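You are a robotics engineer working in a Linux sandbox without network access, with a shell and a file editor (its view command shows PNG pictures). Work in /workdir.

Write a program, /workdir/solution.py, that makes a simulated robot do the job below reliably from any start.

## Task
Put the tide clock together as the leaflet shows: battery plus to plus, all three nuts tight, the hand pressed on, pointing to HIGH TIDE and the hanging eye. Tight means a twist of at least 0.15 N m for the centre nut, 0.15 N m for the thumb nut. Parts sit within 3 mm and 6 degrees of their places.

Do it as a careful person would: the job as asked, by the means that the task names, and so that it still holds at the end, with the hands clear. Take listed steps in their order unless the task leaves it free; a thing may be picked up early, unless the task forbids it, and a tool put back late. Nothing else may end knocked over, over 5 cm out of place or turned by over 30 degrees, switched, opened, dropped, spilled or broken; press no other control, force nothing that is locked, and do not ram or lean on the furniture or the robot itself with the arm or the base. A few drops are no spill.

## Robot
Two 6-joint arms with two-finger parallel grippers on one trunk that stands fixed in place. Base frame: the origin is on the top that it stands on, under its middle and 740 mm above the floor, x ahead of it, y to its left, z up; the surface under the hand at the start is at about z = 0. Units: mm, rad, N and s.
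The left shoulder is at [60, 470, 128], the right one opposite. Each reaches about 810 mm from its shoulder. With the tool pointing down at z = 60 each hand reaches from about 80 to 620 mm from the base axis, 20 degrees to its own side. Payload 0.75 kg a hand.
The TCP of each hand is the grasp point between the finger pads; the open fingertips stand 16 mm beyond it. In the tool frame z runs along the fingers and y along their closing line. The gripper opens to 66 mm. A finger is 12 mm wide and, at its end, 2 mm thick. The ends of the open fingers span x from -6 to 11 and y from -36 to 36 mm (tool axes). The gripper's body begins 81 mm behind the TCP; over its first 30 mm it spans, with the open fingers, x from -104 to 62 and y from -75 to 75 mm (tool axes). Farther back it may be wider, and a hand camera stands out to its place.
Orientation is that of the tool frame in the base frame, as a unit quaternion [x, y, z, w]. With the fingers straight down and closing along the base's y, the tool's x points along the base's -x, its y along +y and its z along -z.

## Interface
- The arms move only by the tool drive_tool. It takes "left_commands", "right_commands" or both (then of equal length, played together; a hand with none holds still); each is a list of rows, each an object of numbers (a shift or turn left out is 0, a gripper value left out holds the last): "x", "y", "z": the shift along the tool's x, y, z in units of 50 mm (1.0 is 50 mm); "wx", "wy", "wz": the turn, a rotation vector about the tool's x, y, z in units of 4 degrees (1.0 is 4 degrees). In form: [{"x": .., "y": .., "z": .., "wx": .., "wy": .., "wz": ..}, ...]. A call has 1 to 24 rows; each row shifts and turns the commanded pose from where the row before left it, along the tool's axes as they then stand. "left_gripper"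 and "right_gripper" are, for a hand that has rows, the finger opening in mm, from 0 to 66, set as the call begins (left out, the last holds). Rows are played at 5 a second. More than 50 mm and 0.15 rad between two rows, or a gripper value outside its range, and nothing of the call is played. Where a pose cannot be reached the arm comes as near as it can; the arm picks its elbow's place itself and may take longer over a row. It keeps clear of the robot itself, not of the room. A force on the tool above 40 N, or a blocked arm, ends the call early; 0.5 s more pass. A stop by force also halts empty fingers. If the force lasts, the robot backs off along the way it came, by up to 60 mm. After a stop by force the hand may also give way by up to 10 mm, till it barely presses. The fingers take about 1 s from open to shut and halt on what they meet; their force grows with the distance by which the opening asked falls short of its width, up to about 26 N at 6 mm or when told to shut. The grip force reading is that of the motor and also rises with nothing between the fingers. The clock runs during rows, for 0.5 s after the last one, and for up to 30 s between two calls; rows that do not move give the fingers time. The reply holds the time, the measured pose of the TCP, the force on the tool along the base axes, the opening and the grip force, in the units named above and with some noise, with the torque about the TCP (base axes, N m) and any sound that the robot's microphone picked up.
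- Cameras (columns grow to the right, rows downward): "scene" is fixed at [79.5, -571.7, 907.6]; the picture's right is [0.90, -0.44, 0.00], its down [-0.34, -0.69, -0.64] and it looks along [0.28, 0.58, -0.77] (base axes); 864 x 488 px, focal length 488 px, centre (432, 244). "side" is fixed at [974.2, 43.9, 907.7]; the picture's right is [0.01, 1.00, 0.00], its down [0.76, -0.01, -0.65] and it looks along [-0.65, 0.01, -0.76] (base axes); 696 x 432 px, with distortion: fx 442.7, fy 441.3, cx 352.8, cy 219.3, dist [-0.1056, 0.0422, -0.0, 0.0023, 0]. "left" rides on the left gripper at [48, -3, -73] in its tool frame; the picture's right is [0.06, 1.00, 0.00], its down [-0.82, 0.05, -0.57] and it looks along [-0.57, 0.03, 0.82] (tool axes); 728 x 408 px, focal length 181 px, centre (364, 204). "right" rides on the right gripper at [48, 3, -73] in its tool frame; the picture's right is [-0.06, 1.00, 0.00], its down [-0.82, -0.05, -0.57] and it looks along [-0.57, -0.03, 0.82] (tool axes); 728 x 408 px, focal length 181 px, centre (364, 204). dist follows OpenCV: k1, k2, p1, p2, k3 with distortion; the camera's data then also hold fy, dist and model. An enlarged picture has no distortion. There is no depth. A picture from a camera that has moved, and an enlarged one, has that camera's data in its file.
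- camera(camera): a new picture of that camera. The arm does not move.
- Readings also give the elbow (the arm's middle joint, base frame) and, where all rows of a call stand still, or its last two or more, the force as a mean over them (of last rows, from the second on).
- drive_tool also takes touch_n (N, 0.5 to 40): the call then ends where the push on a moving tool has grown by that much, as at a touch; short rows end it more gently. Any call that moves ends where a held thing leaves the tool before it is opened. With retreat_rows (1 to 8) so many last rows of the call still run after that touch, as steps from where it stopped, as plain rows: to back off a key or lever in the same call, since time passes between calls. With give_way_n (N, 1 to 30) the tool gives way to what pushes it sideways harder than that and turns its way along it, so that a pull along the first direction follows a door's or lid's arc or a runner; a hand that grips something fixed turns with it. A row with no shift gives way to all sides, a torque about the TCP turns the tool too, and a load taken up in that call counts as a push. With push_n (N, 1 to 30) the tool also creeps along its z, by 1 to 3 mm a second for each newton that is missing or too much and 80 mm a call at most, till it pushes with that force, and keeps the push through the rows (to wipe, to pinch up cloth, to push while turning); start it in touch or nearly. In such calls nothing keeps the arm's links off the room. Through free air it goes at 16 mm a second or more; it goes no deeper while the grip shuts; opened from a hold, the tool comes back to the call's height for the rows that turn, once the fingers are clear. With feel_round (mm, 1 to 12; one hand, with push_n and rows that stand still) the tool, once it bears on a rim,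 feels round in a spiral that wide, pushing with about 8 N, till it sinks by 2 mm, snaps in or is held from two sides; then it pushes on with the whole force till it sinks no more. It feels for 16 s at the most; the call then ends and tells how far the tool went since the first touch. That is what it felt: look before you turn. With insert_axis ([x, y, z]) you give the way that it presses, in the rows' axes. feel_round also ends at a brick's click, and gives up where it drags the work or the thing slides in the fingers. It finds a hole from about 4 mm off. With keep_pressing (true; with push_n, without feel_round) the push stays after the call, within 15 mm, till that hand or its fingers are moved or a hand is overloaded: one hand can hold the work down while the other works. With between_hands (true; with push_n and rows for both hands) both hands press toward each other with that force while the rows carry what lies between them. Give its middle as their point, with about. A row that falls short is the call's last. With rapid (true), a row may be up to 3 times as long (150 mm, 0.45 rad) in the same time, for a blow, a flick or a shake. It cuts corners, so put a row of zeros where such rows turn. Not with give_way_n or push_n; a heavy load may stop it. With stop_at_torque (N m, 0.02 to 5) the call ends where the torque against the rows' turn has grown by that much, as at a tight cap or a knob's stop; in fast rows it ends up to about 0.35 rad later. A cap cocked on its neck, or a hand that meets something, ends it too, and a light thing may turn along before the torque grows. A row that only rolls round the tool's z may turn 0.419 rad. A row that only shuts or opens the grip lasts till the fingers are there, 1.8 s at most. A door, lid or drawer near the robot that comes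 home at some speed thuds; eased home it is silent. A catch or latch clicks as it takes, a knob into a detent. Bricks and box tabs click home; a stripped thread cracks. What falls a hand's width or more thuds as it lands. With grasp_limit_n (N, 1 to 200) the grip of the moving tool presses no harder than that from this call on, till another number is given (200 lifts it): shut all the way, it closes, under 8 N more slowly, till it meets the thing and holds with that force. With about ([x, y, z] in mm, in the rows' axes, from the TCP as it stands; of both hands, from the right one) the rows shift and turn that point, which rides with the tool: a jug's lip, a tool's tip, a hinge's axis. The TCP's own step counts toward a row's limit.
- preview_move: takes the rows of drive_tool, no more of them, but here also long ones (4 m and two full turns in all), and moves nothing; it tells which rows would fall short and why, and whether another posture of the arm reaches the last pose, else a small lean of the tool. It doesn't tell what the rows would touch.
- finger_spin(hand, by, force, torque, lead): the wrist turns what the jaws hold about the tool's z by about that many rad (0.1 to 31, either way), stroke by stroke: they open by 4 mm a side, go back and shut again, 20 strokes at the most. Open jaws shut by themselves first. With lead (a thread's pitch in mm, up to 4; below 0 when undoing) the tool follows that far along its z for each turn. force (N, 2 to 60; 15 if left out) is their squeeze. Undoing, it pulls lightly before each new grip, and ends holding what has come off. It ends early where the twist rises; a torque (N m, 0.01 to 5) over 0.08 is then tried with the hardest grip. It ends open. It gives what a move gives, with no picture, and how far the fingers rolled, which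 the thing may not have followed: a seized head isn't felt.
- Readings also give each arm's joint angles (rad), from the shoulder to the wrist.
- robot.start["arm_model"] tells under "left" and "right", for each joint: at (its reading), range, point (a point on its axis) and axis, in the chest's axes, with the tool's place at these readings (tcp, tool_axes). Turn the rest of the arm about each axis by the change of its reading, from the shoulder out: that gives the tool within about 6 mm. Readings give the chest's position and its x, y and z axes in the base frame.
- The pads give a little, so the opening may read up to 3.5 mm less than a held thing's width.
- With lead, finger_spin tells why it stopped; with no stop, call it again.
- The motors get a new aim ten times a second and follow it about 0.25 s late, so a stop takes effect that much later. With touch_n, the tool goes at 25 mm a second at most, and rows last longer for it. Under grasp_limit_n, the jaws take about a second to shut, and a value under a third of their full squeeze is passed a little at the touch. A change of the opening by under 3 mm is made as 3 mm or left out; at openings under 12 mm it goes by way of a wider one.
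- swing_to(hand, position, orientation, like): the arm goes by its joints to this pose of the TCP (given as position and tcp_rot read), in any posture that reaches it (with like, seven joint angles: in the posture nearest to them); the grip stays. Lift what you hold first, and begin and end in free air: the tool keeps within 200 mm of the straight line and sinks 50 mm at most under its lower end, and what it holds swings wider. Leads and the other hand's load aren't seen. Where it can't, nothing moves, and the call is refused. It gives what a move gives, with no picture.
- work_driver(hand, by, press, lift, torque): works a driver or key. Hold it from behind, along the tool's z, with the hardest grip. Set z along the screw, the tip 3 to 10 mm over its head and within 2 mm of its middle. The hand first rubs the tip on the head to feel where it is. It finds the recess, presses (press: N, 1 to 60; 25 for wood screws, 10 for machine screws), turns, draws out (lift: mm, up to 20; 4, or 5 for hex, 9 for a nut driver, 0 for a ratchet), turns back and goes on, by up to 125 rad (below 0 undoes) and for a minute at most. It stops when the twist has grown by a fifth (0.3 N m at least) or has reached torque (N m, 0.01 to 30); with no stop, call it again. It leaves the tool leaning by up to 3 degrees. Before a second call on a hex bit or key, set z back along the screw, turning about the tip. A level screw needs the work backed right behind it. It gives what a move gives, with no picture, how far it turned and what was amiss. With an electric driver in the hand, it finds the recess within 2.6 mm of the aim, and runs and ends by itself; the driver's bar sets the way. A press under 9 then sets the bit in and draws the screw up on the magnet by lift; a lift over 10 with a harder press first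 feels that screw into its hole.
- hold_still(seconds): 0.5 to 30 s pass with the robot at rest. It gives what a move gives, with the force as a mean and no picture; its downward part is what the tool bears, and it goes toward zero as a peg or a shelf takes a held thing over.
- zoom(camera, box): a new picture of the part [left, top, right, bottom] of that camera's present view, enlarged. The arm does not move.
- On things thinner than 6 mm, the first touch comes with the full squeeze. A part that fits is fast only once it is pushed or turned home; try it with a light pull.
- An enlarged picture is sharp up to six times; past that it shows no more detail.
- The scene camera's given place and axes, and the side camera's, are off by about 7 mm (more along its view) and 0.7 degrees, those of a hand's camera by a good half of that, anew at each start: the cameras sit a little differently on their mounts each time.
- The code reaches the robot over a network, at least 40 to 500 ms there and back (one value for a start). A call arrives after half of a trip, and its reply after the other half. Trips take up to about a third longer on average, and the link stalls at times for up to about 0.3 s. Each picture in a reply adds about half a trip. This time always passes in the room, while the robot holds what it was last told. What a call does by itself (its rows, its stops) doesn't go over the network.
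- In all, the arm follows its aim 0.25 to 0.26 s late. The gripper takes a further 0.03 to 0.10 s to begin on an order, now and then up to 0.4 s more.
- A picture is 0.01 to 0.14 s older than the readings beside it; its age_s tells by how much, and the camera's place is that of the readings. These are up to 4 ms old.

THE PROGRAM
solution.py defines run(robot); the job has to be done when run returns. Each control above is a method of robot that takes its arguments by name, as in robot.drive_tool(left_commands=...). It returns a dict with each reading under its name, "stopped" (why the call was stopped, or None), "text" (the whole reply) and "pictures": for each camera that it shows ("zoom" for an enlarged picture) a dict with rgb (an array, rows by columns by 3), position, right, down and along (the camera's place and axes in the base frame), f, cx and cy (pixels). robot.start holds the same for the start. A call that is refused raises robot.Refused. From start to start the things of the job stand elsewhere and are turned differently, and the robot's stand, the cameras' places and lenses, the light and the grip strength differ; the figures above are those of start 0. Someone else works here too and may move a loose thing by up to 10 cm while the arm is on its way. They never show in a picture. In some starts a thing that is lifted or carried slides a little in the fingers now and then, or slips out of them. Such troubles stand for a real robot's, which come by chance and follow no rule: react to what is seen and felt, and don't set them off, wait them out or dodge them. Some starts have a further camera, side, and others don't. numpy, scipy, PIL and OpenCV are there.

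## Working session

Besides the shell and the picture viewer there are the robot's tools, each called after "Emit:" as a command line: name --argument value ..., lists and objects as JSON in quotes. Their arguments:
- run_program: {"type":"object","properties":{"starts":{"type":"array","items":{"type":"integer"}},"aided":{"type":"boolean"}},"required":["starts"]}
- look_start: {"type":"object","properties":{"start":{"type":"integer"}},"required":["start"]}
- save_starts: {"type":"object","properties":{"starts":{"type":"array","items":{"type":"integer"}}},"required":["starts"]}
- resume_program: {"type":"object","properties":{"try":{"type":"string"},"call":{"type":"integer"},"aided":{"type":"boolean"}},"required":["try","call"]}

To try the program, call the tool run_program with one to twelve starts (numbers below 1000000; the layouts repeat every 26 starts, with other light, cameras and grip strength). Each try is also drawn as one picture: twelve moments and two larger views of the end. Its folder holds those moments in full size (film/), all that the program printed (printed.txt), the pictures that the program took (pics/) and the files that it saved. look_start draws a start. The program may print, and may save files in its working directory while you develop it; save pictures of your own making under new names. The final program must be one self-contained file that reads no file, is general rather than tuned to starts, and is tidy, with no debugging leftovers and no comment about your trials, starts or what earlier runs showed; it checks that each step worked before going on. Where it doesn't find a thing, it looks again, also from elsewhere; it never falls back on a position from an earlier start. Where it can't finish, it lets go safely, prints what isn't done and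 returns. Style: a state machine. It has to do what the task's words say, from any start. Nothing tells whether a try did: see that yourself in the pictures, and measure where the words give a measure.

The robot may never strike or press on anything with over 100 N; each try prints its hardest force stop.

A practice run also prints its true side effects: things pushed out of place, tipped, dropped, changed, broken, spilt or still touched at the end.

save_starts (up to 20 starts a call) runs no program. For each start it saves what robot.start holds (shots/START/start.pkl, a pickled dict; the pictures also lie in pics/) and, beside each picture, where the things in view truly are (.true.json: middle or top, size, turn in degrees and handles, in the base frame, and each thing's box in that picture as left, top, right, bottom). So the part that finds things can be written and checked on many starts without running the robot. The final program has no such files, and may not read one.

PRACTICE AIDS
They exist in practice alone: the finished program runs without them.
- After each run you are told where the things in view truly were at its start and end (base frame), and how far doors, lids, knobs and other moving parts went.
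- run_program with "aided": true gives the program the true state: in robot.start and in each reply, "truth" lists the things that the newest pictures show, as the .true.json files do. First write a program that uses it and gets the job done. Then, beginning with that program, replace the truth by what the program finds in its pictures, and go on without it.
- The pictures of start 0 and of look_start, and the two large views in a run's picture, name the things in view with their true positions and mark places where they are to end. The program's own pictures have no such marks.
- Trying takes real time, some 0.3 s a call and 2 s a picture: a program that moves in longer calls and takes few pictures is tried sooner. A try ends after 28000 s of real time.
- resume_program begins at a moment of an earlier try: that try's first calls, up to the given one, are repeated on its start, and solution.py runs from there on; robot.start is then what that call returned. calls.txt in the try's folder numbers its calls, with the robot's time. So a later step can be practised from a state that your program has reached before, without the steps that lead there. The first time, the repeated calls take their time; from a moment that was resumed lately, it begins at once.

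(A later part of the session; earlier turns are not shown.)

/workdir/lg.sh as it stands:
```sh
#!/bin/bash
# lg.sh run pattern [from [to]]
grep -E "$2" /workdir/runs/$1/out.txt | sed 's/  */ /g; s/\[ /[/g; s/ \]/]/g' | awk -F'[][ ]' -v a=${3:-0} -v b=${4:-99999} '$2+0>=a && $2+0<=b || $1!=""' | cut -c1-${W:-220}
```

```bash
cd /workdir && cat src/a_geometry.py src/c_shapes.py src/f_calib.py; ls runs | tail -30; nproc; free -g
```

```text
from collections import Counter
from contextlib import suppress
from enum import Enum, auto
from functools import lru_cache
from itertools import product

import cv2
import numpy as np
from scipy.optimize import least_squares
from scipy.spatial.transform import Rotation

# ---------------------------------------------------------------- geometry

X, Y, Z = np.eye(3)
DEG = np.pi / 180
norm = np.linalg.norm


def unit(v):
    return v / norm(v, axis=-1, keepdims=True)


def wrap(angle, period=2 * np.pi):
    return (angle + period / 2) % period - period / 2


def turn(rotvec):
    return cv2.Rodrigues(np.array(rotvec, float))[0]


def rotvec(R):
    return Rotation.from_matrix(R[:3, :3]).as_rotvec()


def pose(R=np.eye(3), p=(0, 0, 0)):
    T = np.eye(4)
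    T[:3, :3], T[:3, 3] = R[:3, :3], p
    return T


def shift(x=0, y=0, z=0):
    return pose(p=(x, y, z))


def spin(axis, angle):
    return pose(turn(axis * angle))


def inv(T):
    return pose(T[:3, :3].T, -T[:3, 3] @ T[:3, :3])


def apply(T, points):
    return np.asarray(points, float) @ T[:3, :3].T + T[:3, 3]


def nudge(T, step):
    """T shifted by step[:3] and turned by step[3:], in its own axes."""
    return T @ pose(turn(step[3:]), step[:3])


def between(A, B):
    """The step that nudges A into B."""
    D = inv(A) @ B
    return np.r_[D[:3, 3], rotvec(D)]


def yaw_of(T):
    return np.arctan2(T[1, 0] - T[0, 1], T[0, 0] + T[1, 1])


def tilt_of(T):
    return np.arccos(np.clip(T[2, 2], -1, 1))


def upright(p, yaw=0.0):
    return pose(turn(Z * yaw), p)


# -------------------------------------------------------------- kinematics

SHOULDER = {"left": np.array([60.0, 470, 128]), "right": np.array([60.0, -470, 128])}
JOINT_SIGNS = {"left": np.array([-1, 1, 1, -1, 1, -1]), "right": np.ones(6)}
UPPER_ARM, FOREARM, HAND_LENGTH = np.array([59.55, 0, 300]), 300.0, 199.7
JOINT_AXES = (Z, Y, Y, Z, Y, Z)
LINKS = (0 * Z, UPPER_ARM, FOREARM * Z, 0 * Z, 0 * Z, HAND_LENGTH * Z)
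JOINT_LOW = np.array([-3.0, -1.75, 0.33, -3.0, -1.78, -3.0])
JOINT_HIGH = np.array([3.0, 1.18, 3.0, 3.0, 2.15, 3.0])
JOINT_STIFFNESS = np.array([150, 400, 550, 70, 140, 22])      # N m per rad
DOWN = spin(Y, np.pi)


def link_frames(side, q):
    """The frame at the far end of each link; the last one is the tool's."""
    T, frames = pose(p=SHOULDER[side]), []
    for axis, link, angle in zip(JOINT_AXES, LINKS, q):
        R = turn(axis * angle)
        T = T @ pose(R, R @ link)
        frames.append(T)
    return frames


def forward(side, q):
    return link_frames(side, q)[-1]


def inverse(side, T):
    """Elbow-up joint angles for a tool pose, or None if it is too far away."""
    wrist = T[:3, 3] - HAND_LENGTH * T[:3, 2] - SHOULDER[side]
    upper, reach = norm(UPPER_ARM), norm(wrist)
    cosine = (reach ** 2 - upper ** 2 - FOREARM ** 2) / (2 * upper * FOREARM)
    if abs(cosine) >= 1:
        return None
    bend, crank = np.arccos(cosine), np.arctan2(UPPER_ARM[0], UPPER_ARM[2])
    waist = np.arctan2(wrist[1], wrist[0])
    shoulder = (np.arctan2(norm(wrist[:2]), wrist[2]) - crank
                - np.arctan2(FOREARM * np.sin(bend), upper + FOREARM * cosine))
    elbow = bend + crank
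    W = (turn(Z * waist) @ turn(Y * (shoulder + elbow))).T @ T[:3, :3]
    return np.array([waist, shoulder, elbow, np.arctan2(W[1, 2], W[0, 2]),
                     np.arccos(np.clip(W[2, 2], -1, 1)), np.arctan2(W[2, 1], -W[2, 0])])


def within_limits(q):
    return q is not None and bool(np.all(q > JOINT_LOW) and np.all(q < JOINT_HIGH))


def jacobian(side, q, point):
    """Speed of a point riding on the tool, and the tool's rate of turn, per joint."""
    frames = link_frames(side, q)
    axes = np.array([T[:3, :3] @ axis for T, axis in zip(frames, JOINT_AXES)])
    pivots = np.array([SHOULDER[side]] + [T[:3, 3] for T in frames[:-1]])
    return np.c_[np.cross(axes, point - pivots), axes].T


# ------------------------------------------------------------------ shapes
# Each part's origin is under its middle (or its spindle); x points to the
# hanging eye once it is mounted. The battery's z runs to its plus end.

STUD_Y, STUD_TOP, POST_TOP, BACK_TOP, BOARD_TOP = 69.0, 70.0, 48.0, 18.0, 8.0


def back_shape():
    s = Shape(3)
    s.circle(80, BACK_TOP)
    s.cylinder(80, 0, BACK_TOP)
    s.spacing = 1.5
    s.circle(11, 7, (89, 0), (-2, 2))
    s.cylinder(11, 0, 7, (89, 0))
    for half in (22.4, 25.4):
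        for z in (BACK_TOP, 23):
            s.rectangle(9 - half, 9 + half, -half, half, z)
    s.box(-35, -23, -25.4, 25.4, 0, 22)
    for way in (1, -1):
        wall, clip, contact = (sorted(way * np.array(span)) for span in ((22.4, 25.4), (15, 21), (25.4, 28.6)))
        s.box(9 + wall[0], 9 + wall[1], -25.4, 25.4, 0, 23)
        s.box(-16.4, 34.4, *wall, 0, 23)
        post = (0, way * STUD_Y)
        s.drum(6, BACK_TOP, POST_TOP, post)
        s.flank(2.9, POST_TOP, STUD_TOP - 2, post)
        s.cylinder(2.9, 0, STUD_TOP - 1, post)
        s.circle(1.95, STUD_TOP, post)
        for z in (BACK_TOP, 22):
            s.line((-29 + way * 6, -14, z), (-29 + way * 6, 14, z))
        for x in (-39.3, -21.8):
            s.box(x, x + 3.1, *clip, 0, 29.2)
            for y in clip:
                s.line((x, y, 29.2), (x + 3.1, y, 29.2))
        for z in (BACK_TOP, 29.2):
            s.line((-39.3, clip[0], z), (-39.3, clip[1], z))
        s.box(-35, -23, *contact, 0, 30.8)
        for y, z in ((28.6, BACK_TOP), (28.6, 30.8), (25.4, 22)):
            s.line((-35, way * y, z), (-23, way * y, z))
    return s


def battery_shape():
    s = Shape(1)
    s.drum(7, -25, 25)
    s.circle(7, 11.45)
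    return s


def movement_shape():
    s = Shape(1.5)
    corners = [(-13, -22), (31, -22), (31, 22), (-13, 22)]
    s.prism(corners, 0, 19.5)
    for corner in corners:
        s.line((*corner, 0), (*corner, 19.5))
    s.spacing = 0.8
    for radius, z0, z1, ridge in ((3.76, 24.5, 38, 30), (2.78, 39.5, 43, 43), (1.6, 43, 49, 49)):
        s.flank(radius, z0, z1)
        s.cylinder(radius, 0, z1)
        s.circle(radius, ridge)
    return s


def dial_shape():
    s = Shape(3)
    for radius in (49, 45.75, 32.2):
        s.circle(radius, 3.2)
    s.cylinder(49, 0, 3.2)
    s.spacing = 0.8
    s.drum(10.5, 3.2, 11)
    s.circle(4.25, 11)
    s.outline([(45.7, 6.8), (32.1, 0), (45.7, -6.8), (45.7, 6.8)], 3.2)
    return s


def nut_shape(radius, height, bore):
    s = Shape(0.8)
    s.circle(radius, height)
    s.cylinder(radius - 0.2, 0, height)
    s.spacing = 0.45
    s.circle(bore, height)
    s.spacing = 1.8
    s.flank(radius - 0.1, 2.3, height)
    s.circle(radius, 2.3)
    return s


def hand_shape():
    s = Shape(0.8)
    s.drum(7, 0, 9.8)
    s.prism([(6, -3.87), (39.9, -0.66), (39.9, 0.66), (6, 3.87)], 0.3, 1.75)
    s.prism([(-15.95, -4.92), (-6, -3.17), (-6, 3.17), (-15.95, 4.92)], 0.3, 1.75)
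    return s


def rim_shape():
    s = Shape(3)
    for radius, z in ((50.9, 38), (50.9, 0.8), (54, 0.8)):
        s.circle(radius, z)
    s.cylinder(54, 0.8, 38, bore=50.9)
    s.cylinder(54.6, 37, 38, bore=50.9)
    for way in (1, -1):
        angle, ear = way * np.pi / 2, (0, way * STUD_Y)
        s.spacing = 3
        s.circle(54.6, 38, arc=(angle + 0.2, angle + np.pi - 0.2))
        s.spacing = 1
        s.circle(3.4, 38, ear)
        s.cylinder(10.05, 30.3, 38, ear, 3.4)
        s.box(-8.85, 8.85, *sorted((way * 52, way * 64)), 30.3, 38)
        for z in (30.3, 38):
            s.circle(10.05, z, ear, (angle - 2.1, angle + 2.1))
            for x in (-8.85, 8.85):
                s.line((x, way * 55, z), (x, way * 62, z))
    return s


def finger_shape(opening):
    """Both fingers in the tool's frame: wedges that widen from their tips."""
    s = Shape(0.7)
    for way in (1, -1):
        y = opening / 2
        s.line((8.55, way * y, 16), (-1.7, way * y, 16))
        s.line((-1.7, way * y, 16), (-6.47, way * (y + 0.33), -9))
        s.line((8.55, way * (y + 1), 16), (13.7, way * (y + 11.5), -9))
        s.solids.append(Solid([(0, 0, 1, 16), (0, -way, 0, -y), (0, way, 0.42, y + 7.7),
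                               (1, 0, 0.21, 11.9), (-1, 0, 0.19, 4.7)]))
        s.box(-15, 40, *sorted((way * (y + 6), way * (y + 35))), -90, -52)
    s.box(-104, 20, -75, 75, -120, -70)
    return s


def leaflet_shape():
    """The leaning sheet and the room behind it, from the middle of its lower edge."""
    s = Shape(8)
    s.line((0, -210, 0), (0, 210, 0))
    s.spacing = 1
    for y in (-210, 210):
        s.line((0, y, 0), (12, y, 20))
    s.solids.append(Solid([(-0.866, 0, 0.5, 0), (1, 0, 0, 175), (0, 1, 0, 210), (0, -1, 0, 210), (0, 0, 1, 265)]))
    return s


def board_shape():
    s = Shape(8)
    s.box(-130, 130, -135, 135, -10, BOARD_TOP)
    for border in (0, 8):
        s.rectangle(border - 130, 130 - border, border - 135, 135 - border, BOARD_TOP)
    return s


def stand_shape():
    """The robot's pole and the feet of its arms."""
    s = Shape(8)
    s.cylinder(24, 0, 1000)
    s.cylinder(46, 0, 55)
    for shoulder in SHOULDER.values():
        s.cylinder(105, 0, 15, shoulder[:2])
        s.cylinder(65, 0, 170, shoulder[:2])
    return s


@lru_cache
def gripper_points(opening):
    """Points on the gripper's hull in the tool's frame, and the room each should keep."""
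    points = [(x, way * (opening / 2 + y), 16 - up)
              for up in (0, 4, 8, 14, 20, 28, 36, 46, 58, 72, 86) for way in (1, -1)
              for x in np.linspace(-6 - 0.15 * up, 9 + 0.21 * up + max(up - 58, 0) / 2, 4)
              for y in np.linspace(0, 2 + 0.42 * up, 2 + up // 25)]
    points += [(x, y, z) for x in np.linspace(-104, 62, 7) for y in np.linspace(-75, 75, 7)
               for z in (-81, -140) if z == -81 or abs(y) == 75 or x in (-104, 62)]
    points = np.array(points)
    return points, np.minimum(0.1 * (16 - points[:, 2]), 10)


# ------------------------------------------------------------- calibration

class Sighting:
    """A shape's pose in the camera's frame, with weights for a least-squares fit."""

    def __init__(self, view, found):
        self.q, self.T = view.q, inv(view.T) @ found.T
        doubt = np.linalg.inv(found.information + spread(100, 100)) + np.linalg.inv(spread(0.12, 0.05))
        self.weights = np.linalg.cholesky(np.linalg.inv(doubt)).T

    def misses(self, camera, T):
        return self.weights @ between(T, camera @ self.T)


def sight_fingers(arm, rng):
    view = arm.look(apply(arm.tool, [(3, -40, 8), (3, 40, 8)]), 14)
    view.screens = []
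    fits = [fit([view], view.fingers, view.tool @ shift(*rng.normal(size=3) * 4), spread(8, 0.4), 5)
            for _ in range(20)]
    found = max(fits, key=lambda f: f.count)
    return Sighting(view, found) if found.share > 0.85 else None


def sight_back(view, back, rng):
    guesses = [back.T] + [T for _, poses in likely_poses(view, back, 1) for T in poses[:3]]
    for mm, degrees in ((0, 0), (3, 2), (8, 4)):
        starts = [nudge(T, rng.normal(size=6) * np.repeat([mm, degrees * DEG], 3)) for T in guesses * (1 + mm // 2)]
        found = max((fit([view], back.shape, T, spread(15, 4), 6) for T in starts), key=lambda f: f.count)
        found = max((fit([view], back.shape, T, spread(50, 20)) for T in jittered(found.T, 1.5, 1, 3)),
                    key=lambda f: f.count)
        if found.share > 0.78 and found.count > 200:
            return Sighting(view, found)
    return None


def fit_errors(arm, fingers, sightings, back, freedom):
    """Fit the arm's errors so that all its pictures agree on where the back is."""
    def moved(x):
        return back @ upright((freedom * x[0], freedom * x[1], 0), freedom * x[2] / 200)

    def misses(x):
        arm.set_errors(x[3:] * ERROR_SIZES)
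        T = moved(x)
        return np.concatenate([x, fingers.misses(arm.mount, np.eye(4)),
                               *(s.misses(arm.tool_at(s.q) @ arm.mount, T) for s in sightings)])

    x = least_squares(misses, np.r_[0, 0, 0, arm.errors / ERROR_SIZES], loss="soft_l1", f_scale=2,
                      max_nfev=15, ftol=1e-4).x
    misfit = np.abs(misses(x)[len(x) + 6:]).reshape(-1, 6).max(1)
    return moved(x), misfit


def calibration_poses(arm, point):
    """Free poses that look at the point, each as unlike the ones before as can be."""
    draws = np.random.default_rng(0).uniform([190, -np.pi, -0.15, -0.25], [330, np.pi, 0.7, 0.25], (400, 4))
    poses = [T for T in (arm.vantage(point, *draw) for draw in draws)
             if (q := arm.joints_for(T)) is not None and 0.45 < q[4] < 1.85 and abs(q[3]) < 1.2 and q[2] > 0.7
             and T[2, 3] > 125 and arm.clearance(T, OPEN) > 35]
    joints = np.array([arm.joints_for(T) for T in poses]).reshape(-1, 6) * [3, 1.5, 1.5, 1, 1, 0.5]
    gaps = 10 - norm(joints - np.median(joints, axis=0), axis=1)
    for _ in poses:
        best = gaps.argmax()
        gaps = np.minimum(gaps, norm(joints - joints[best], axis=1))
        yield poses[best]
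012_start33
012_start34
012_start35
012_start36
012_start37
013_start0
013_start2
014_start1
014_start2
014_start3
014_start4
015_start26
015_start3
016_start26
017_start26
018_start26
019_start26
020_start26
021_start26
021_start27
021_start28
021_start29
022_start28
023_start28
024_start26
024_start27
024_start28
024_start29
025_start26
025_start27
2
               total        used        free      shared  buff/cache   available
Mem:               3           0           3           0           0           3
Swap:              0           0           0
```

View /workdir/start0/pics/000_side.png

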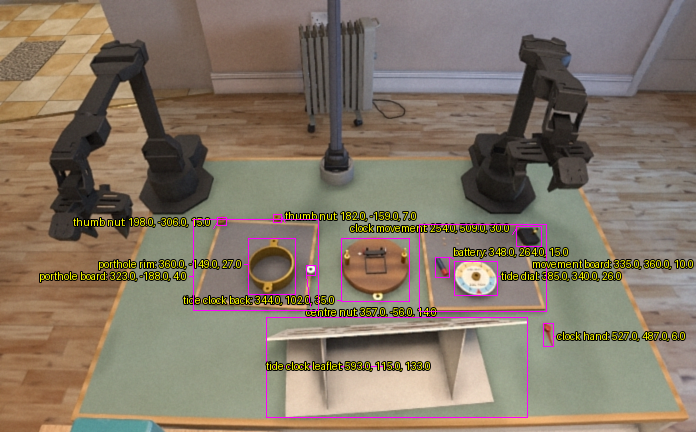

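```bash
cd /workdir && W=170 ./lg.sh 024_start28 '=====|inspect|TROUBLE' | head -150
```

```text
[0 0] ===== SURVEY cpu 0
[30 52] ===== CALIBRATE cpu 5
[77 173] ===== CHOOSE cpu 45
[77 173] ===== LOCATE battery cpu 45
[82 204] inspect battery [311.7 258.58 15.19 40.99 90.] marks [0.66 0.65] [[321, 263, 15, 41]]
[82 204] ===== CHECK battery cpu 47
[82 204] ===== PLAN_PICK battery cpu 47
[82 204] ===== PICK battery cpu 47
[91 223] ===== CARRY battery cpu 48
[95 229] ===== INSERT battery cpu 48
[117 260] ===== LOCATE battery cpu 49
[121 265] inspect battery [257.41 95.8 28.88 -90.36 90.] marks [0.8 0.8] [[267, 99, 29, -90]] off [-0.18 0.24 -0.09 0. -0. -0.07] [[304, 99, 35, -90]]
[121 265] ===== CHECK battery cpu 50
[121 265] ===== PRESS battery cpu 50
[138 294] ===== LOCATE battery cpu 50
[142 298] inspect battery [257.86 95.68 29.15 -90.42 90.] marks [0.78 0.78] [[268, 99, 29, -90]] off [0.19 -0.04 0.39 -0. -0. -0.16] [[304, 99, 35, -90]]
[142 298] ===== CHECK battery cpu 52
[142 298] ===== CHOOSE battery cpu 52
[142 298] ===== LOCATE movement cpu 52
[146 306] inspect movement [277.38 443.19 9.03 127.56 0.] marks [0.7 0.7] [[279, 454, 33, 38]]
[146 306] ===== CHECK movement cpu 54
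[146 306] ===== PLAN_PICK movement cpu 54
[146 306] ===== PICK movement cpu 54
[154 320] ===== CARRY movement cpu 54
[158 327] ===== INSERT movement cpu 56
[173 352] ===== LOCATE movement cpu 58
[177 359] inspect movement [286.34 95.18 18.12 -0.19 0.] marks [0.68 0.68] [[305, 99, 43, -90]] off [-0.04 -0.66 0.28 0. 0. 0.05] [[304, 99, 35, -90]]
[177 359] ===== CHECK movement cpu 60
[177 359] ===== CHOOSE movement cpu 60
[177 359] ===== LOCATE dial cpu 60
[181 367] inspect dial [385.92 341.54 20.31 -1.54 0.] marks [0.94 0.94] [[394, 346, 26, -91]]
[181 367] ===== CHECK dial cpu 63
[181 367] ===== PLAN_PICK dial cpu 63
[181 367] ===== PICK dial cpu 63
[189 382] ===== CARRY dial cpu 63
[190 385] TROUBLE the left arm was stopped: stopped in row 7 (left hand): the held thing left the tool; the commanded pose is now the measured one
[190 385] ===== RECOVER dial cpu 63
[191 386] ===== CHOOSE dial cpu 63
[191 386] ===== LOCATE dial cpu 63
[196 392] inspect dial [358.02 212.36 5.96 1.3 7.23] marks [0.33 0.93] [[367, 216, 12, -88]]
[196 392] ===== CHECK dial cpu 66
[196 392] ===== PLAN_PICK dial cpu 66
[196 392] ===== PICK dial cpu 66
[205 410] ===== CARRY dial cpu 67
[208 413] ===== INSERT dial cpu 67
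[224 433] ===== LOCATE dial cpu 68
[228 437] inspect dial [285.96 94.36 37.93 0.18 0.] marks [0.9 0.9] [[296, 98, 44, -90]] off [-0.39 -1.05 0.06 0. 0. 0.45] [[304, 99, 35, -90]]
[228 437] ===== CHECK dial cpu 70
[228 437] ===== CHOOSE dial cpu 70
[228 437] ===== LOCATE centrenut cpu 70
[234 450] inspect centre nut [289.22 -42.9 8.15 -0.39 0.] marks [0.72 0.71] [[300, -39, 14, -64]]
[234 450] ===== CHECK centrenut cpu 72
[234 450] ===== PLAN_PICK centrenut cpu 72
[234 450] ===== PICK centrenut cpu 72
[244 474] ===== CARRY centrenut cpu 72
[248 481] ===== INSERT centrenut cpu 73
[259 507] ===== SCREW centrenut cpu 73
[263 518] ===== SCREW centrenut cpu 73
[267 529] ===== SCREW centrenut cpu 73
[270 537] ===== SCREW centrenut cpu 74
[273 545] ===== SCREW centrenut cpu 74
[276 553] ===== SCREW centrenut cpu 74
[282 557] ===== CHOOSE centrenut cpu 80
[282 557] ===== LOCATE dial cpu 80
[287 572] inspect dial [282.55 96.3 38.05 -1.06 0.] marks [0.92 0.92] [[293, 100, 44, -91]] off [-0.46 -0.47 -0.07 0. 0. 0.01] [[301, 100, 35, -91]]
[287 572] ===== CHECK dial cpu 82
[287 572] ===== CHOOSE dial cpu 82
[287 572] ===== LOCATE centrenut cpu 82
[291 578] inspect centre nut [282.76 96.45 49.77 -153.13 0.] marks [0.65 0.66] [[293, 100, 55, -9]] off [-0.25 -0.32 0.64 0. 0. -2.05] [[301, 100, 35, -91]]
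[291 578] ===== CHECK centrenut cpu 84
[291 578] ===== SCREW centrenut cpu 84
[299 596] ===== SCREW centrenut cpu 84
[305 600] ===== CHOOSE centrenut cpu 84
[305 600] ===== LOCATE dial cpu 84
[310 609] inspect dial [282.54 96.06 37.99 -1.39 0.] marks [0.92 0.92] [[293, 100, 44, -91]] off [-0.36 -0.24 0.08 0. 0. -0.04] [[301, 100, 35, -91]]
[310 609] ===== CHECK dial cpu 87
[310 609] ===== CHOOSE dial cpu 87
[310 609] ===== LOCATE centrenut cpu 87
[314 616] inspect centre nut [282.59 96.37 49.79 -151.51 0.] marks [0.72 0.73] [[293, 100, 55, -54]] off [-0.32 0.07 0.88 0. 0. -0.16] [[301, 100, 35, -91]]
[314 616] ===== CHECK centrenut cpu 88
[314 616] ===== SCREW centrenut cpu 88
[318 624] ===== TIGHTEN centrenut cpu 88
[346 666] ===== LOCATE centrenut cpu 89
[350 672] inspect centre nut [282.83 96.3 48.73 -146.26 0.] marks [0.76 0.79] [[293, 100, 54, 82]] off [0.36 -0.16 -0.24 0. 0. 5.11] [[301, 100, 35, -91]]
[350 672] ===== CHECK centrenut cpu 90
[350 672] ===== CHOOSE centrenut cpu 90
[350 672] ===== LOCATE hand cpu 90
[354 679] inspect hand [440.56 403.15 8.06 26.79 0.] marks [0.9 0.9] [[459, 414, 14, -63]]
[354 679] ===== CHECK hand cpu 92
[354 679] ===== PLAN_PICK hand cpu 92
[354 679] ===== PICK hand cpu 92
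[362 694] ===== CARRY hand cpu 92
[365 698] ===== INSERT hand cpu 93
[372 709] ===== CARRY hand cpu 93
[375 710] ===== INSERT hand cpu 93
[381 720] ===== CARRY hand cpu 94
[384 721] ===== INSERT hand cpu 94
[390 731] ===== CARRY hand cpu 95
[393 732] ===== INSERT hand cpu 95
[399 742] ===== CARRY hand cpu 95
[402 744] ===== INSERT hand cpu 96
[421 769] ===== LOCATE hand cpu 97
[425 774] inspect hand [282.88 96.38 61.28 -1.7 0.] marks [0.6 0.6] [[305, 100, 67, -91]] off [-0.04 0.08 0.3 0. 0. -0.38] [[301, 100, 35, -91]]
[425 774] ===== CHECK hand cpu 98
[425 774] ===== PRESS hand cpu 98
[440 798] ===== LOCATE hand cpu 99
[444 802] inspect hand [283.37 96.44 60.86 -1.37 0.] marks [0.71 0.71] [[305, 100, 67, -91]] off [0.4 0.48 -0.23 0. 0. -0.06] [[301, 100, 35, -91]]
[444 802] ===== CHECK hand cpu 101
[444 802] ===== CHOOSE hand cpu 101
[444 802] ===== LOCATE rim cpu 101
[449 813] inspect rim [287.75 -217.89 8.04 77.09 0.] marks [0.91 0.91] [[300, -214, 27, -12]]
[449 813] ===== CHECK rim cpu 103
[449 813] ===== PLAN_PICK rim cpu 103
[449 813] ===== PICK rim cpu 103
[457 829] ===== CARRY rim cpu 104
[460 833] ===== INSERT rim cpu 104
[479 865] ===== LOCATE rim cpu 105
[484 875] inspect rim [283.56 97.9 17.9 -1.69 0.] marks [0.91 0.91] [[294, 102, 37, -91]] off [-0.35 0.45 -0.42 0. 0. 0.14] [[301, 101, 35, -91]]
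[484 875] ===== CHECK rim cpu 108
[484 875] ===== CHOOSE rim cpu 108
[484 875] ===== LOCATE thumbnut cpu 108
[490 892] inspect thumb nut [520.44 -167.41 0.66 45.11 0.] marks [0.75 0.76] [[532, -161, 7, -109], [476, -155, 9, -35]]
[490 892] ===== CHECK thumbnut cpu 109
[490 892] ===== PLAN_PICK thumbnut cpu 109
[490 892] ===== PICK thumbnut cpu 113
[498 912] ===== LAY_DOWN thumbnut cpu 113
[508 932] ===== LOCATE thumbnut cpu 113
[512 939] inspect thumb nut [145.7 -60.67 -0.27 -43.85 0.] marks [0.68 0.67] [[157, -58, 7, 71], [476, -155, 9, -35]]
[512 939] ===== CHECK thumbnut cpu 115
[512 939] ===== PLAN_PICK thumbnut cpu 115
[512 939] ===== PICK thumbnut cpu 115
[522 964] ===== CARRY thumbnut cpu 116
[526 971] ===== INSERT thumbnut cpu 116
[535 994] ===== SCREW thumbnut cpu 117
[539 1005] ===== SCREW thumbnut cpu 117
[543 1016] ===== SCREW thumbnut cpu 117
[547 1026] ===== SCREW thumbnut cpu 117
[551 1037] ===== SCREW thumbnut cpu 117
[556 1051] ===== SCREW thumbnut cpu 118
[557 1051] ===== TIGHTEN thumbnut cpu 118
[588 1097] ===== LOCATE thumbnut cpu 118
[593 1106] inspect thumb nut [278.2 28.05 56.08 174.1 0.] marks [0.74 0.76] [[289, 32, 63, -104], [476, -155, 9, -35]] off [-0.09 -0.64 0.3 0. 0. -2.92] [[299, 101, 35, -
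[593 1106] ===== CHECK thumbnut cpu 120
[593 1106] ===== SCREW thumbnut cpu 120
[597 1115] ===== TIGHTEN thumbnut cpu 120
[618 1146] ===== LOCATE thumbnut cpu 121
[622 1151] inspect thumb nut [277.4 27.95 55.8 173.16 0.] marks [0.77 0.77] [[288, 32, 62, 122], [476, -155, 9, -35]] off [-0.08 -0.09 0.1 0. 0. -3.41] [[299, 100, 35, -9
[622 1151] ===== CHECK thumbnut cpu 122
[622 1151] ===== CHOOSE thumbnut cpu 122
[622 1151] ===== LOCATE thumbnut cpu 122
```

```bash
cd /workdir && W=170 ./lg.sh 024_start28 '.' 526 622 | grep -v 'stage\|descend' | head -80; echo; W=170 ./lg.sh 024_start28 '.' 365 442 | grep -v 'descend' | head -70
```

```text
[526 971] glance back True 0.79 371 [-0.15 0.36 -0.32 0. 0. 0.08]
[526 971] ===== INSERT thumbnut cpu 116
[529 977] load thumb nut 0.82 change [-0.06 0.03 0.08 0.07 0.09 -0.] vs plan [0.34 -0.06 -0.07 0.14 0.39 0.31] w 22.5
[532 980] load thumb nut 0.86 change [-0.05 0. 0.11 -0.08 -0.09 -0.] vs plan [0.42 -0.08 -0.18 0.16 0.28 0.31] w 22.5
[534 990] twist 5.5 off [-1.19 -0.08 4.13 0.69 0.27 -7.11] F [-0.7 2. 4.9] Mz 0.02 lag 3 w 21.2 
[535 994] roll -5.5 34.0 tip [-2.46 -68.66 62.96] F [-0.8 0.7 -0.2] Mz 0.0 lag -16 w 34.2 
[535 994] ===== SCREW thumbnut cpu 117
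[536 994] glance thumb nut True 0.76 127 [-1.65 -68.89 60.32] [[290, 32, 68, -61], [476, -155, 9, -35]] [[293, 101, 43, -92]] [[300, 101, 35, -92]]
[538 1001] roll 5.5 0.0 tip [-1.26 -68.71 64.44] F [-1. 2.9 3.4] Mz 0.02 lag 14 w 21.2 
[539 1005] roll -5.5 34.0 tip [-2.83 -68.74 62.] F [-0.4 0.4 1.8] Mz -0.01 lag -13 w 34.2 
[539 1005] ===== SCREW thumbnut cpu 117
[540 1005] glance thumb nut True 0.74 124 [-1.84 -68.92 59.78] [[290, 32, 67, -15], [476, -155, 9, -35]] [[293, 101, 43, -92]] [[300, 101, 35, -92]]
[542 1012] roll 5.5 0.0 tip [-1.66 -68.62 63.75] F [1.1 0.5 8.7] Mz 0.02 lag 9 w 21.2 
[543 1016] roll -5.5 34.0 tip [-2.2 -68.47 61.68] F [-0.8 1.8 -0.4] Mz -0.01 lag -14 w 34.2 
[543 1016] ===== SCREW thumbnut cpu 117
[544 1016] glance thumb nut True 0.75 126 [-1.95 -69.01 58.78] [[290, 32, 66, 30], [476, -155, 9, -35]] [[292, 101, 43, -92]] [[300, 101, 35, -92]]
[546 1023] roll 5.5 0.0 tip [-1.57 -68.77 62.34] F [-0.1 2.3 2.6] Mz 0.03 lag 5 w 21.2 
[547 1026] roll -5.5 34.0 tip [-2.81 -68.52 60.78] F [0.3 1.8 -0.4] Mz 0.02 lag -15 w 34.2 
[547 1026] ===== SCREW thumbnut cpu 117
[548 1026] glance thumb nut True 0.71 119 [-1.87 -69.01 58.09] [[290, 32, 65, 75], [476, -155, 9, -35]] [[292, 101, 43, -92]] [[300, 101, 35, -92]]
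[550 1034] roll 5.5 0.0 tip [-2.62 -68.3 59.48] F [0.4 2. 4.3] Mz -0.01 lag 10 w 21.2 
[551 1037] roll -5.5 34.0 tip [-2.65 -68.21 59.09] F [-2.6 3.7 -0.6] Mz 0.01 lag -13 w 34.2 
[551 1037] ===== SCREW thumbnut cpu 117
[552 1037] glance thumb nut True 0.69 105 [-2.56 -69. 57.19] [[289, 32, 64, 120], [476, -155, 9, -35]] [[292, 101, 43, -92]] [[300, 101, 35, -92]]
[555 1047] roll 4.71 0.0 tip [-2.6 -68.84 59.65] F [-1.3 1. 3.7] Mz 0.05 lag 12 w 21.2 
[556 1051] roll -4.71 34.0 tip [-3.26 -68.66 58.58] F [-0.9 1.3 1.5] Mz -0.03 lag -11 w 34.2 
[556 1051] ===== SCREW thumbnut cpu 118
[557 1051] glance thumb nut True 0.73 103 [-2.86 -69.11 56.25] [[289, 32, 64, -149], [476, -155, 9, -35]] [[292, 101, 43, -92]] [[300, 101, 35, -92]]
[557 1051] ===== TIGHTEN thumbnut cpu 118
[559 1055] grip 0 21.2
[561 1058] bear 12.0 tip [-2.83 -66.16 59.7] F [1.8 -2.8 13.9] Mz -0.02 lag -3 w 21.2 
[562 1059] twist 0.25 tip [-2.21 -66.06 59.78] F [-0.7 1.2 12.8] Mz 0.02 lag 3 w 21.2 
[563 1061] twist 0.25 tip [-1.56 -66. 59.6] F [-0.2 2.2 9.4] Mz 0.04 lag 3 w 21.2 
[564 1062] twist 0.25 tip [-0.91 -66.41 59.57] F [-0.2 0.2 12.5] Mz 0.04 lag 7 w 21.2 
[565 1064] twist 0.25 tip [-0.25 -66.82 59.39] F [-0.4 1.2 11.4] Mz 0.05 lag 3 w 21.2 
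[566 1066] twist 0.25 tip [0.13 -67.61 59.42] F [0. 1.9 8.3] Mz 0.01 lag 5 w 21.2 
[567 1067] twist 0.25 tip [0.28 -68.44 59.21] F [-0.1 2.2 8.9] Mz 0.04 lag 4 w 21.2 
[568 1069] twist 0.25 tip [0.38 -69.09 59.11] F [0.3 1.5 8.8] Mz 0.06 lag 2 w 21.2 
[569 1070] twist 0.25 tip [0.19 -69.61 59.31] F [-1.5 2.3 10.] Mz 0.01 lag 4 w 21.2 
[570 1072] twist 0.25 tip [-0.08 -70.3 59.12] F [0. 1.6 9.] Mz 0.01 lag 1 w 21.2 
[571 1073] twist 0.25 tip [-0.23 -70.85 59.12] F [-1. 1.4 9.8] Mz 0.01 lag 4 w 21.2 
[572 1075] twist 0.25 tip [-1.01 -71.36 59.03] F [-1.2 2.6 9.6] Mz 0.07 lag 5 w 21.2 
[573 1076] twist 0.25 tip [-1.91 -71.55 58.95] F [-0.9 2.7 8.8] Mz 0.04 lag 2 w 21.2 
[574 1078] twist 0.25 tip [-2.6 -71.95 58.76] F [0.9 -0.5 12.2] Mz 0.02 lag 5 w 21.2 
[575 1080] twist 0.25 tip [-3.12 -72.05 59.08] F [-0.5 0.6 12.2] Mz 0.04 lag 7 w 21.2 
[576 1081] twist 0.25 tip [-3.94 -71.7 58.9] F [-1.9 2.9 9.8] Mz 0.07 lag 4 w 21.2 
[577 1083] twist 0.25 tip [-4.43 -71.6 58.61] F [1.7 -1.1 16.9] Mz 0.06 lag 4 w 21.2 
[578 1084] twist 0.25 tip [-5.13 -71.11 58.7] F [0.5 -1.2 17.1] Mz 0.03 lag 4 w 21.2 
[579 1086] twist 0.25 tip [-5.53 -70.05 58.59] F [1.2 -2.7 16.5] Mz 0.03 lag 6 w 21.2 
[580 1088] twist 0.25 tip [-5.65 -69.64 58.39] F [2.1 -2. 17.4] Mz 0.03 lag 3 w 21.2 
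[581 1089] twist 0.25 tip [-5.57 -68.63 58.49] F [0.6 -0.9 14.2] Mz 0.02 lag 3 w 21.2 
[582 1091] twist 0.25 tip [-5.47 -68.05 58.37] F [0.9 -0.5 13.9] Mz 0.05 lag 4 w 21.2 
[583 1092] twist 0.25 tip [-5.27 -67.47 58.35] F [1.8 -1.6 14.4] Mz 0.03 lag 11 w 21.2 
[585 1094] grip 33 33.4
[587 1097] grip 66 65.9
[588 1097] glance back True 0.8 503 [-1.84 -0.26 -0.22 0. 0. -1.23]
[588 1097] ===== LOCATE thumbnut cpu 118
[593 1106] inspect thumb nut [278.2 28.05 56.08 174.1 0.] marks [0.74 0.76] [[289, 32, 63, -104], [476, -155, 9, -35]] off [-0.09 -0.64 0.3 0. 0. -2.92] [[299, 101, 35, -
[593 1106] ===== CHECK thumbnut cpu 120
[593 1106] ===== SCREW thumbnut cpu 120
[596 1115] grip 34 34.0
[597 1115] glance thumb nut True 0.72 93 [-0.34 -69.16 55.83] [[289, 32, 63, -104], [476, -155, 9, -35]] [[292, 101, 43, -93]] [[299, 101, 35, -93]]
[597 1115] ===== TIGHTEN thumbnut cpu 120
[600 1122] grip 0 21.2
[603 1126] bear 12.0 tip [-0.64 -65.6 60.15] F [1.7 0.9 14.8] Mz -0.03 lag 1 w 21.2 
[604 1128] twist 0.25 tip [0.49 -65.38 60.02] F [0.4 1.8 14.] Mz 0.05 lag 7 w 21.2 
[605 1129] twist 0.25 tip [1.41 -65.76 59.93] F [1.8 -0.1 15.5] Mz 0.01 lag 2 w 21.2 
[606 1131] twist 0.25 tip [2. -66.01 59.91] F [2.1 -1.5 15.7] Mz 0.03 lag 2 w 21.2 
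[607 1132] twist 0.25 tip [2.64 -66.56 59.82] F [1.7 -0.2 14.6] Mz 0.02 lag 4 w 21.2 
[608 1134] twist 0.25 tip [2.87 -67.15 59.92] F [0.1 2.5 11.1] Mz 0.03 lag 7 w 21.2 
[609 1136] twist 0.25 tip [3.23 -68.11 59.72] F [1.3 -1. 13.4] Mz 0.06 lag 12 w 21.2 
[610 1137] twist 0.25 tip [3.51 -68.82 59.74] F [1.1 -0.3 12.2] Mz 0.09 lag 4 w 21.2 
[611 1139] twist 0.25 tip [3.29 -69.91 59.78] F [0.9 0. 12.7] Mz 0.11 lag 8 w 21.2 
[612 1140] twist 0.23 tip [3.03 -70.52 59.37] F [-1. 2.2 10.2] Mz 0.15 lag 19 w 21.2 
[613 1142] twist 0.18 tip [2.58 -70.93 59.27] F [0.8 -0.3 12.] Mz 0.27 lag 25 w 21.4 
[615 1144] grip 33 33.4
[617 1146] grip 66 65.9
[618 1146] glance back True 0.75 678 [-0.25 -0.7 -0.07 0. 0. -0.45]
[618 1146] ===== LOCATE thumbnut cpu 121
[622 1151] inspect thumb nut [277.4 27.95 55.8 173.16 0.] marks [0.77 0.77] [[288, 32, 62, 122], [476, -155, 9, -35]] off [-0.08 -0.09 0.1 0. 0. -3.41] [[299, 100, 35, -9

[365 698] glance back True 0.83 424 [0.49 -0.23 -0.05 0. 0. 0.07]
[365 698] ===== INSERT hand cpu 93
[368 704] load hand 0.83 change [-0.17 -0.01 0.18 -0.53 1.52 2.88] vs plan [0.24 0.13 -2.27 -0.45 1.41 -13.58] w 12.8
[368 704] stage0 off [-0.21 0.11 11.45 -0.54 1.53 3.04] [1.4 0.2 2.]
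[369 706] stage sink off [0.14 -0.34 7.12 -0.65 1.44 3.06] [0.7 1.7 6.2]
[370 707] stage sink off [0.24 -0.38 6.51 -0.77 1.43 3.07] [-2.9 4.3 20.1]
[371 707] load hand 0.78 change [0.05 0.15 0.06 1.57 -0.8 0.47] vs plan [0.36 -0.25 -2.35 -2.12 0.79 -14.02] w 12.8
[372 709] ===== CARRY hand cpu 93
[374 710] load hand 0.76 change [0.14 -0.09 -0.28 -1.97 -0.31 0.01] vs plan [0.45 0.29 -2.09 -0.2 0.24 -14.03] w 12.8
[375 710] glance back True 0.85 380 [-0.25 -0.16 -0.07 0. 0. -0.11]
[375 710] ===== INSERT hand cpu 93
[378 717] load hand 0.78 change [-0.28 -0.03 0.2 -0.25 1.89 -0.2] vs plan [0.15 0.41 -2.21 0.28 2.09 -13.84] w 12.8
[378 717] stage0 off [-0.4 0.08 10.27 -0.32 1.7 -0.14] [0.5 -0.2 0.5]
[379 718] stage sink off [-0.11 -0.95 7.12 -0.45 1.5 -0.13] [-0.1 0.8 12.5]
[380 718] load hand 0.77 change [-0.12 -0.01 0.03 0.56 0.72 -0.08] vs plan [-0.01 0.25 -2.21 -0.19 2.88 -13.74] w 12.8
[381 720] ===== CARRY hand cpu 94
[383 721] load hand 0.75 change [0.27 0.08 0.02 1.87 -2.46 0.41] vs plan [0.37 -0.37 -2.31 -2.35 0.65 -14.09] w 12.8
[384 721] glance back True 0.84 396 [-0.35 0.2 -0.05 0. 0. -0.21]
[384 721] ===== INSERT hand cpu 94
[387 728] load hand 0.83 change [-0.19 -0.03 -0.01 -1.16 1.76 -0.34] vs plan [0.09 0.05 -2.24 -0.97 2.26 -13.79] w 12.8
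[387 728] stage0 off [1.02 -0.08 10.31 -1.33 1.34 -0.35] [-0.4 -0.6 2.6]
[388 729] stage sink off [0.94 -0.5 7.3 -1.33 1.32 -0.33] [-1. 1.6 7.6]
[389 729] load hand 0.81 change [-0.07 -0.01 0.1 -0.12 0.26 0.01] vs plan [0.07 0.09 -2.33 -0.82 2.51 -13.81] w 12.8
[390 731] ===== CARRY hand cpu 95
[392 732] load hand 0.75 change [0.22 0.04 -0. 1.19 -1.75 0.34] vs plan [0.32 -0.32 -2.39 -2.22 0.91 -14.11] w 12.8
[393 732] glance back True 0.8 366 [0.57 -0.48 0.14 0. 0. 0.55]
[393 732] ===== INSERT hand cpu 95
[396 739] load hand 0.79 change [-0.12 -0.01 0.01 -0.77 0.94 -0.14] vs plan [0.2 -0.05 -2.36 -1.34 1.75 -13.99] w 12.8
[396 739] stage0 off [-1.16 0.05 10.14 -0.77 1.02 -0.] [0. -0.6 2.]
[397 740] stage sink off [-0.43 0.14 6.81 -0.79 0.9 0.11] [1.6 1.9 7.7]
[398 740] load hand 0.81 change [-0.06 -0.01 0.06 -0.15 0.32 -0.06] vs plan [0.17 -0. -2.41 -1.15 2.05 -13.94] w 12.8
[399 742] ===== CARRY hand cpu 95
[401 744] load hand 0.73 change [0.22 0.01 -0.15 0.92 -1.45 0.25] vs plan [0.34 -0.33 -2.31 -2.25 0.72 -14.16] w 12.8
[402 744] glance back True 0.79 366 [-0.46 0.25 -0.05 0. 0. -0.5]
[402 744] ===== INSERT hand cpu 96
[405 750] load hand 0.76 change [-0.12 0.01 0.06 -0.71 1.04 -0.14] vs plan [0.19 -0.06 -2.34 -1.41 1.67 -14.05] w 12.8
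[405 750] stage0 off [-0.58 0.83 9.68 -0.89 1.15 -0.02] [-0.2 -1. 1.1]
[406 752] stage sink off [-0.38 0.94 4.57 -0.8 1.13 -0.] [-0.3 -0.2 2.3]
[407 753] stage sink off [-0.03 0.12 2.63 -1.13 1.05 0.11] [-0.5 0.1 10.6]
[408 753] load hand 0.76 change [-0.02 -0.01 0.04 -0.01 -0.16 0.03] vs plan [0.25 -0.09 -2.38 -1.42 1.51 -14.07] w 12.8
[409 754] < drive_tool {'heard': 'snap'}
[409 754] stage bear off [-0.15 0.73 1.57 -1.05 0.88 0.16] [0.5 1.6 18.1]
[410 756] stage bear off [-0.21 0.73 1.55 -1.03 0.78 0.27] [0.4 1.7 18.4]
[411 757] stage bear off [-0.21 0.74 1.45 -1.03 0.77 0.15] [0.3 0.7 22.3]
[412 758] stage bear off [-0.21 0.74 1.35 -1.05 0.77 0.15] [1.8 -1.2 27.7]
[413 760] stage bear off [-0.45 0.72 1.26 -1.05 0.87 0.16] [3. -0.4 28.9]
[414 761] stage bear off [-0.35 0.69 0.76 -1.14 0.88 0.04] [0.9 -0.4 27.7]
[415 762] stage bear off [-0.45 0.82 0.56 -1.05 0.88 0.03] [1.5 0.8 27.4]
[416 764] stage bear off [-0.66 0.91 -0.53 -1.05 0.89 0.03] [2.1 -1.6 27.5]
[416 764] bear 31.0 off [-0.66 0.91 -0.53 -1.05 0.89 0.03] F [2.1 -1.6 27.5] Mz -0.02 lag -5 w 12.8 
[418 766] grip 25 24.4
[420 769] grip 66 65.9
[421 769] glance back True 0.85 603 [0.45 0.28 0.09 0. 0. 0.24]
[421 769] ===== LOCATE hand cpu 97
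[425 774] inspect hand [282.88 96.38 61.28 -1.7 0.] marks [0.6 0.6] [[305, 100, 67, -91]] off [-0.04 0.08 0.3 0. 0. -0.38] [[301, 100, 35, -91]]
[425 774] ===== CHECK hand cpu 98
[425 774] ===== PRESS hand cpu 98
[427 779] grip 0 0.0
[429 784] stage0 tip [1.07 -3.11 77.24] [0.2 -1.9 1.7]
[430 786] stage sink tip [1.17 -3.77 71.94] [0.7 -0.2 1.6]
[431 787] stage sink tip [1.64 -4.31 72.] [-1.3 3. 18.7]
[432 788] stage bear tip [1.59 -4.28 71.97] [-0.7 1.1 20.7]
[433 790] stage bear tip [1.64 -4.25 71.87] [-0.3 0.3 26.5]
[434 791] stage bear tip [1.64 -4.15 71.87] [-1.4 1.8 27.8]
[435 792] stage bear tip [1.64 -4.25 71.87] [-0.1 -0.7 34.3]
[435 792] bear 31.0 tip [1.64 -4.25 71.87] F [-0.1 -0.7 34.3] Mz -0.01 lag 0 w 0.0 
[437 795] grip 12 11.5
[439 798] grip 66 65.9
[440 798] glance back True 0.86 639 [0.05 -0.33 0.12 0. 0. 0.01]
[440 798] ===== LOCATE hand cpu 99
```

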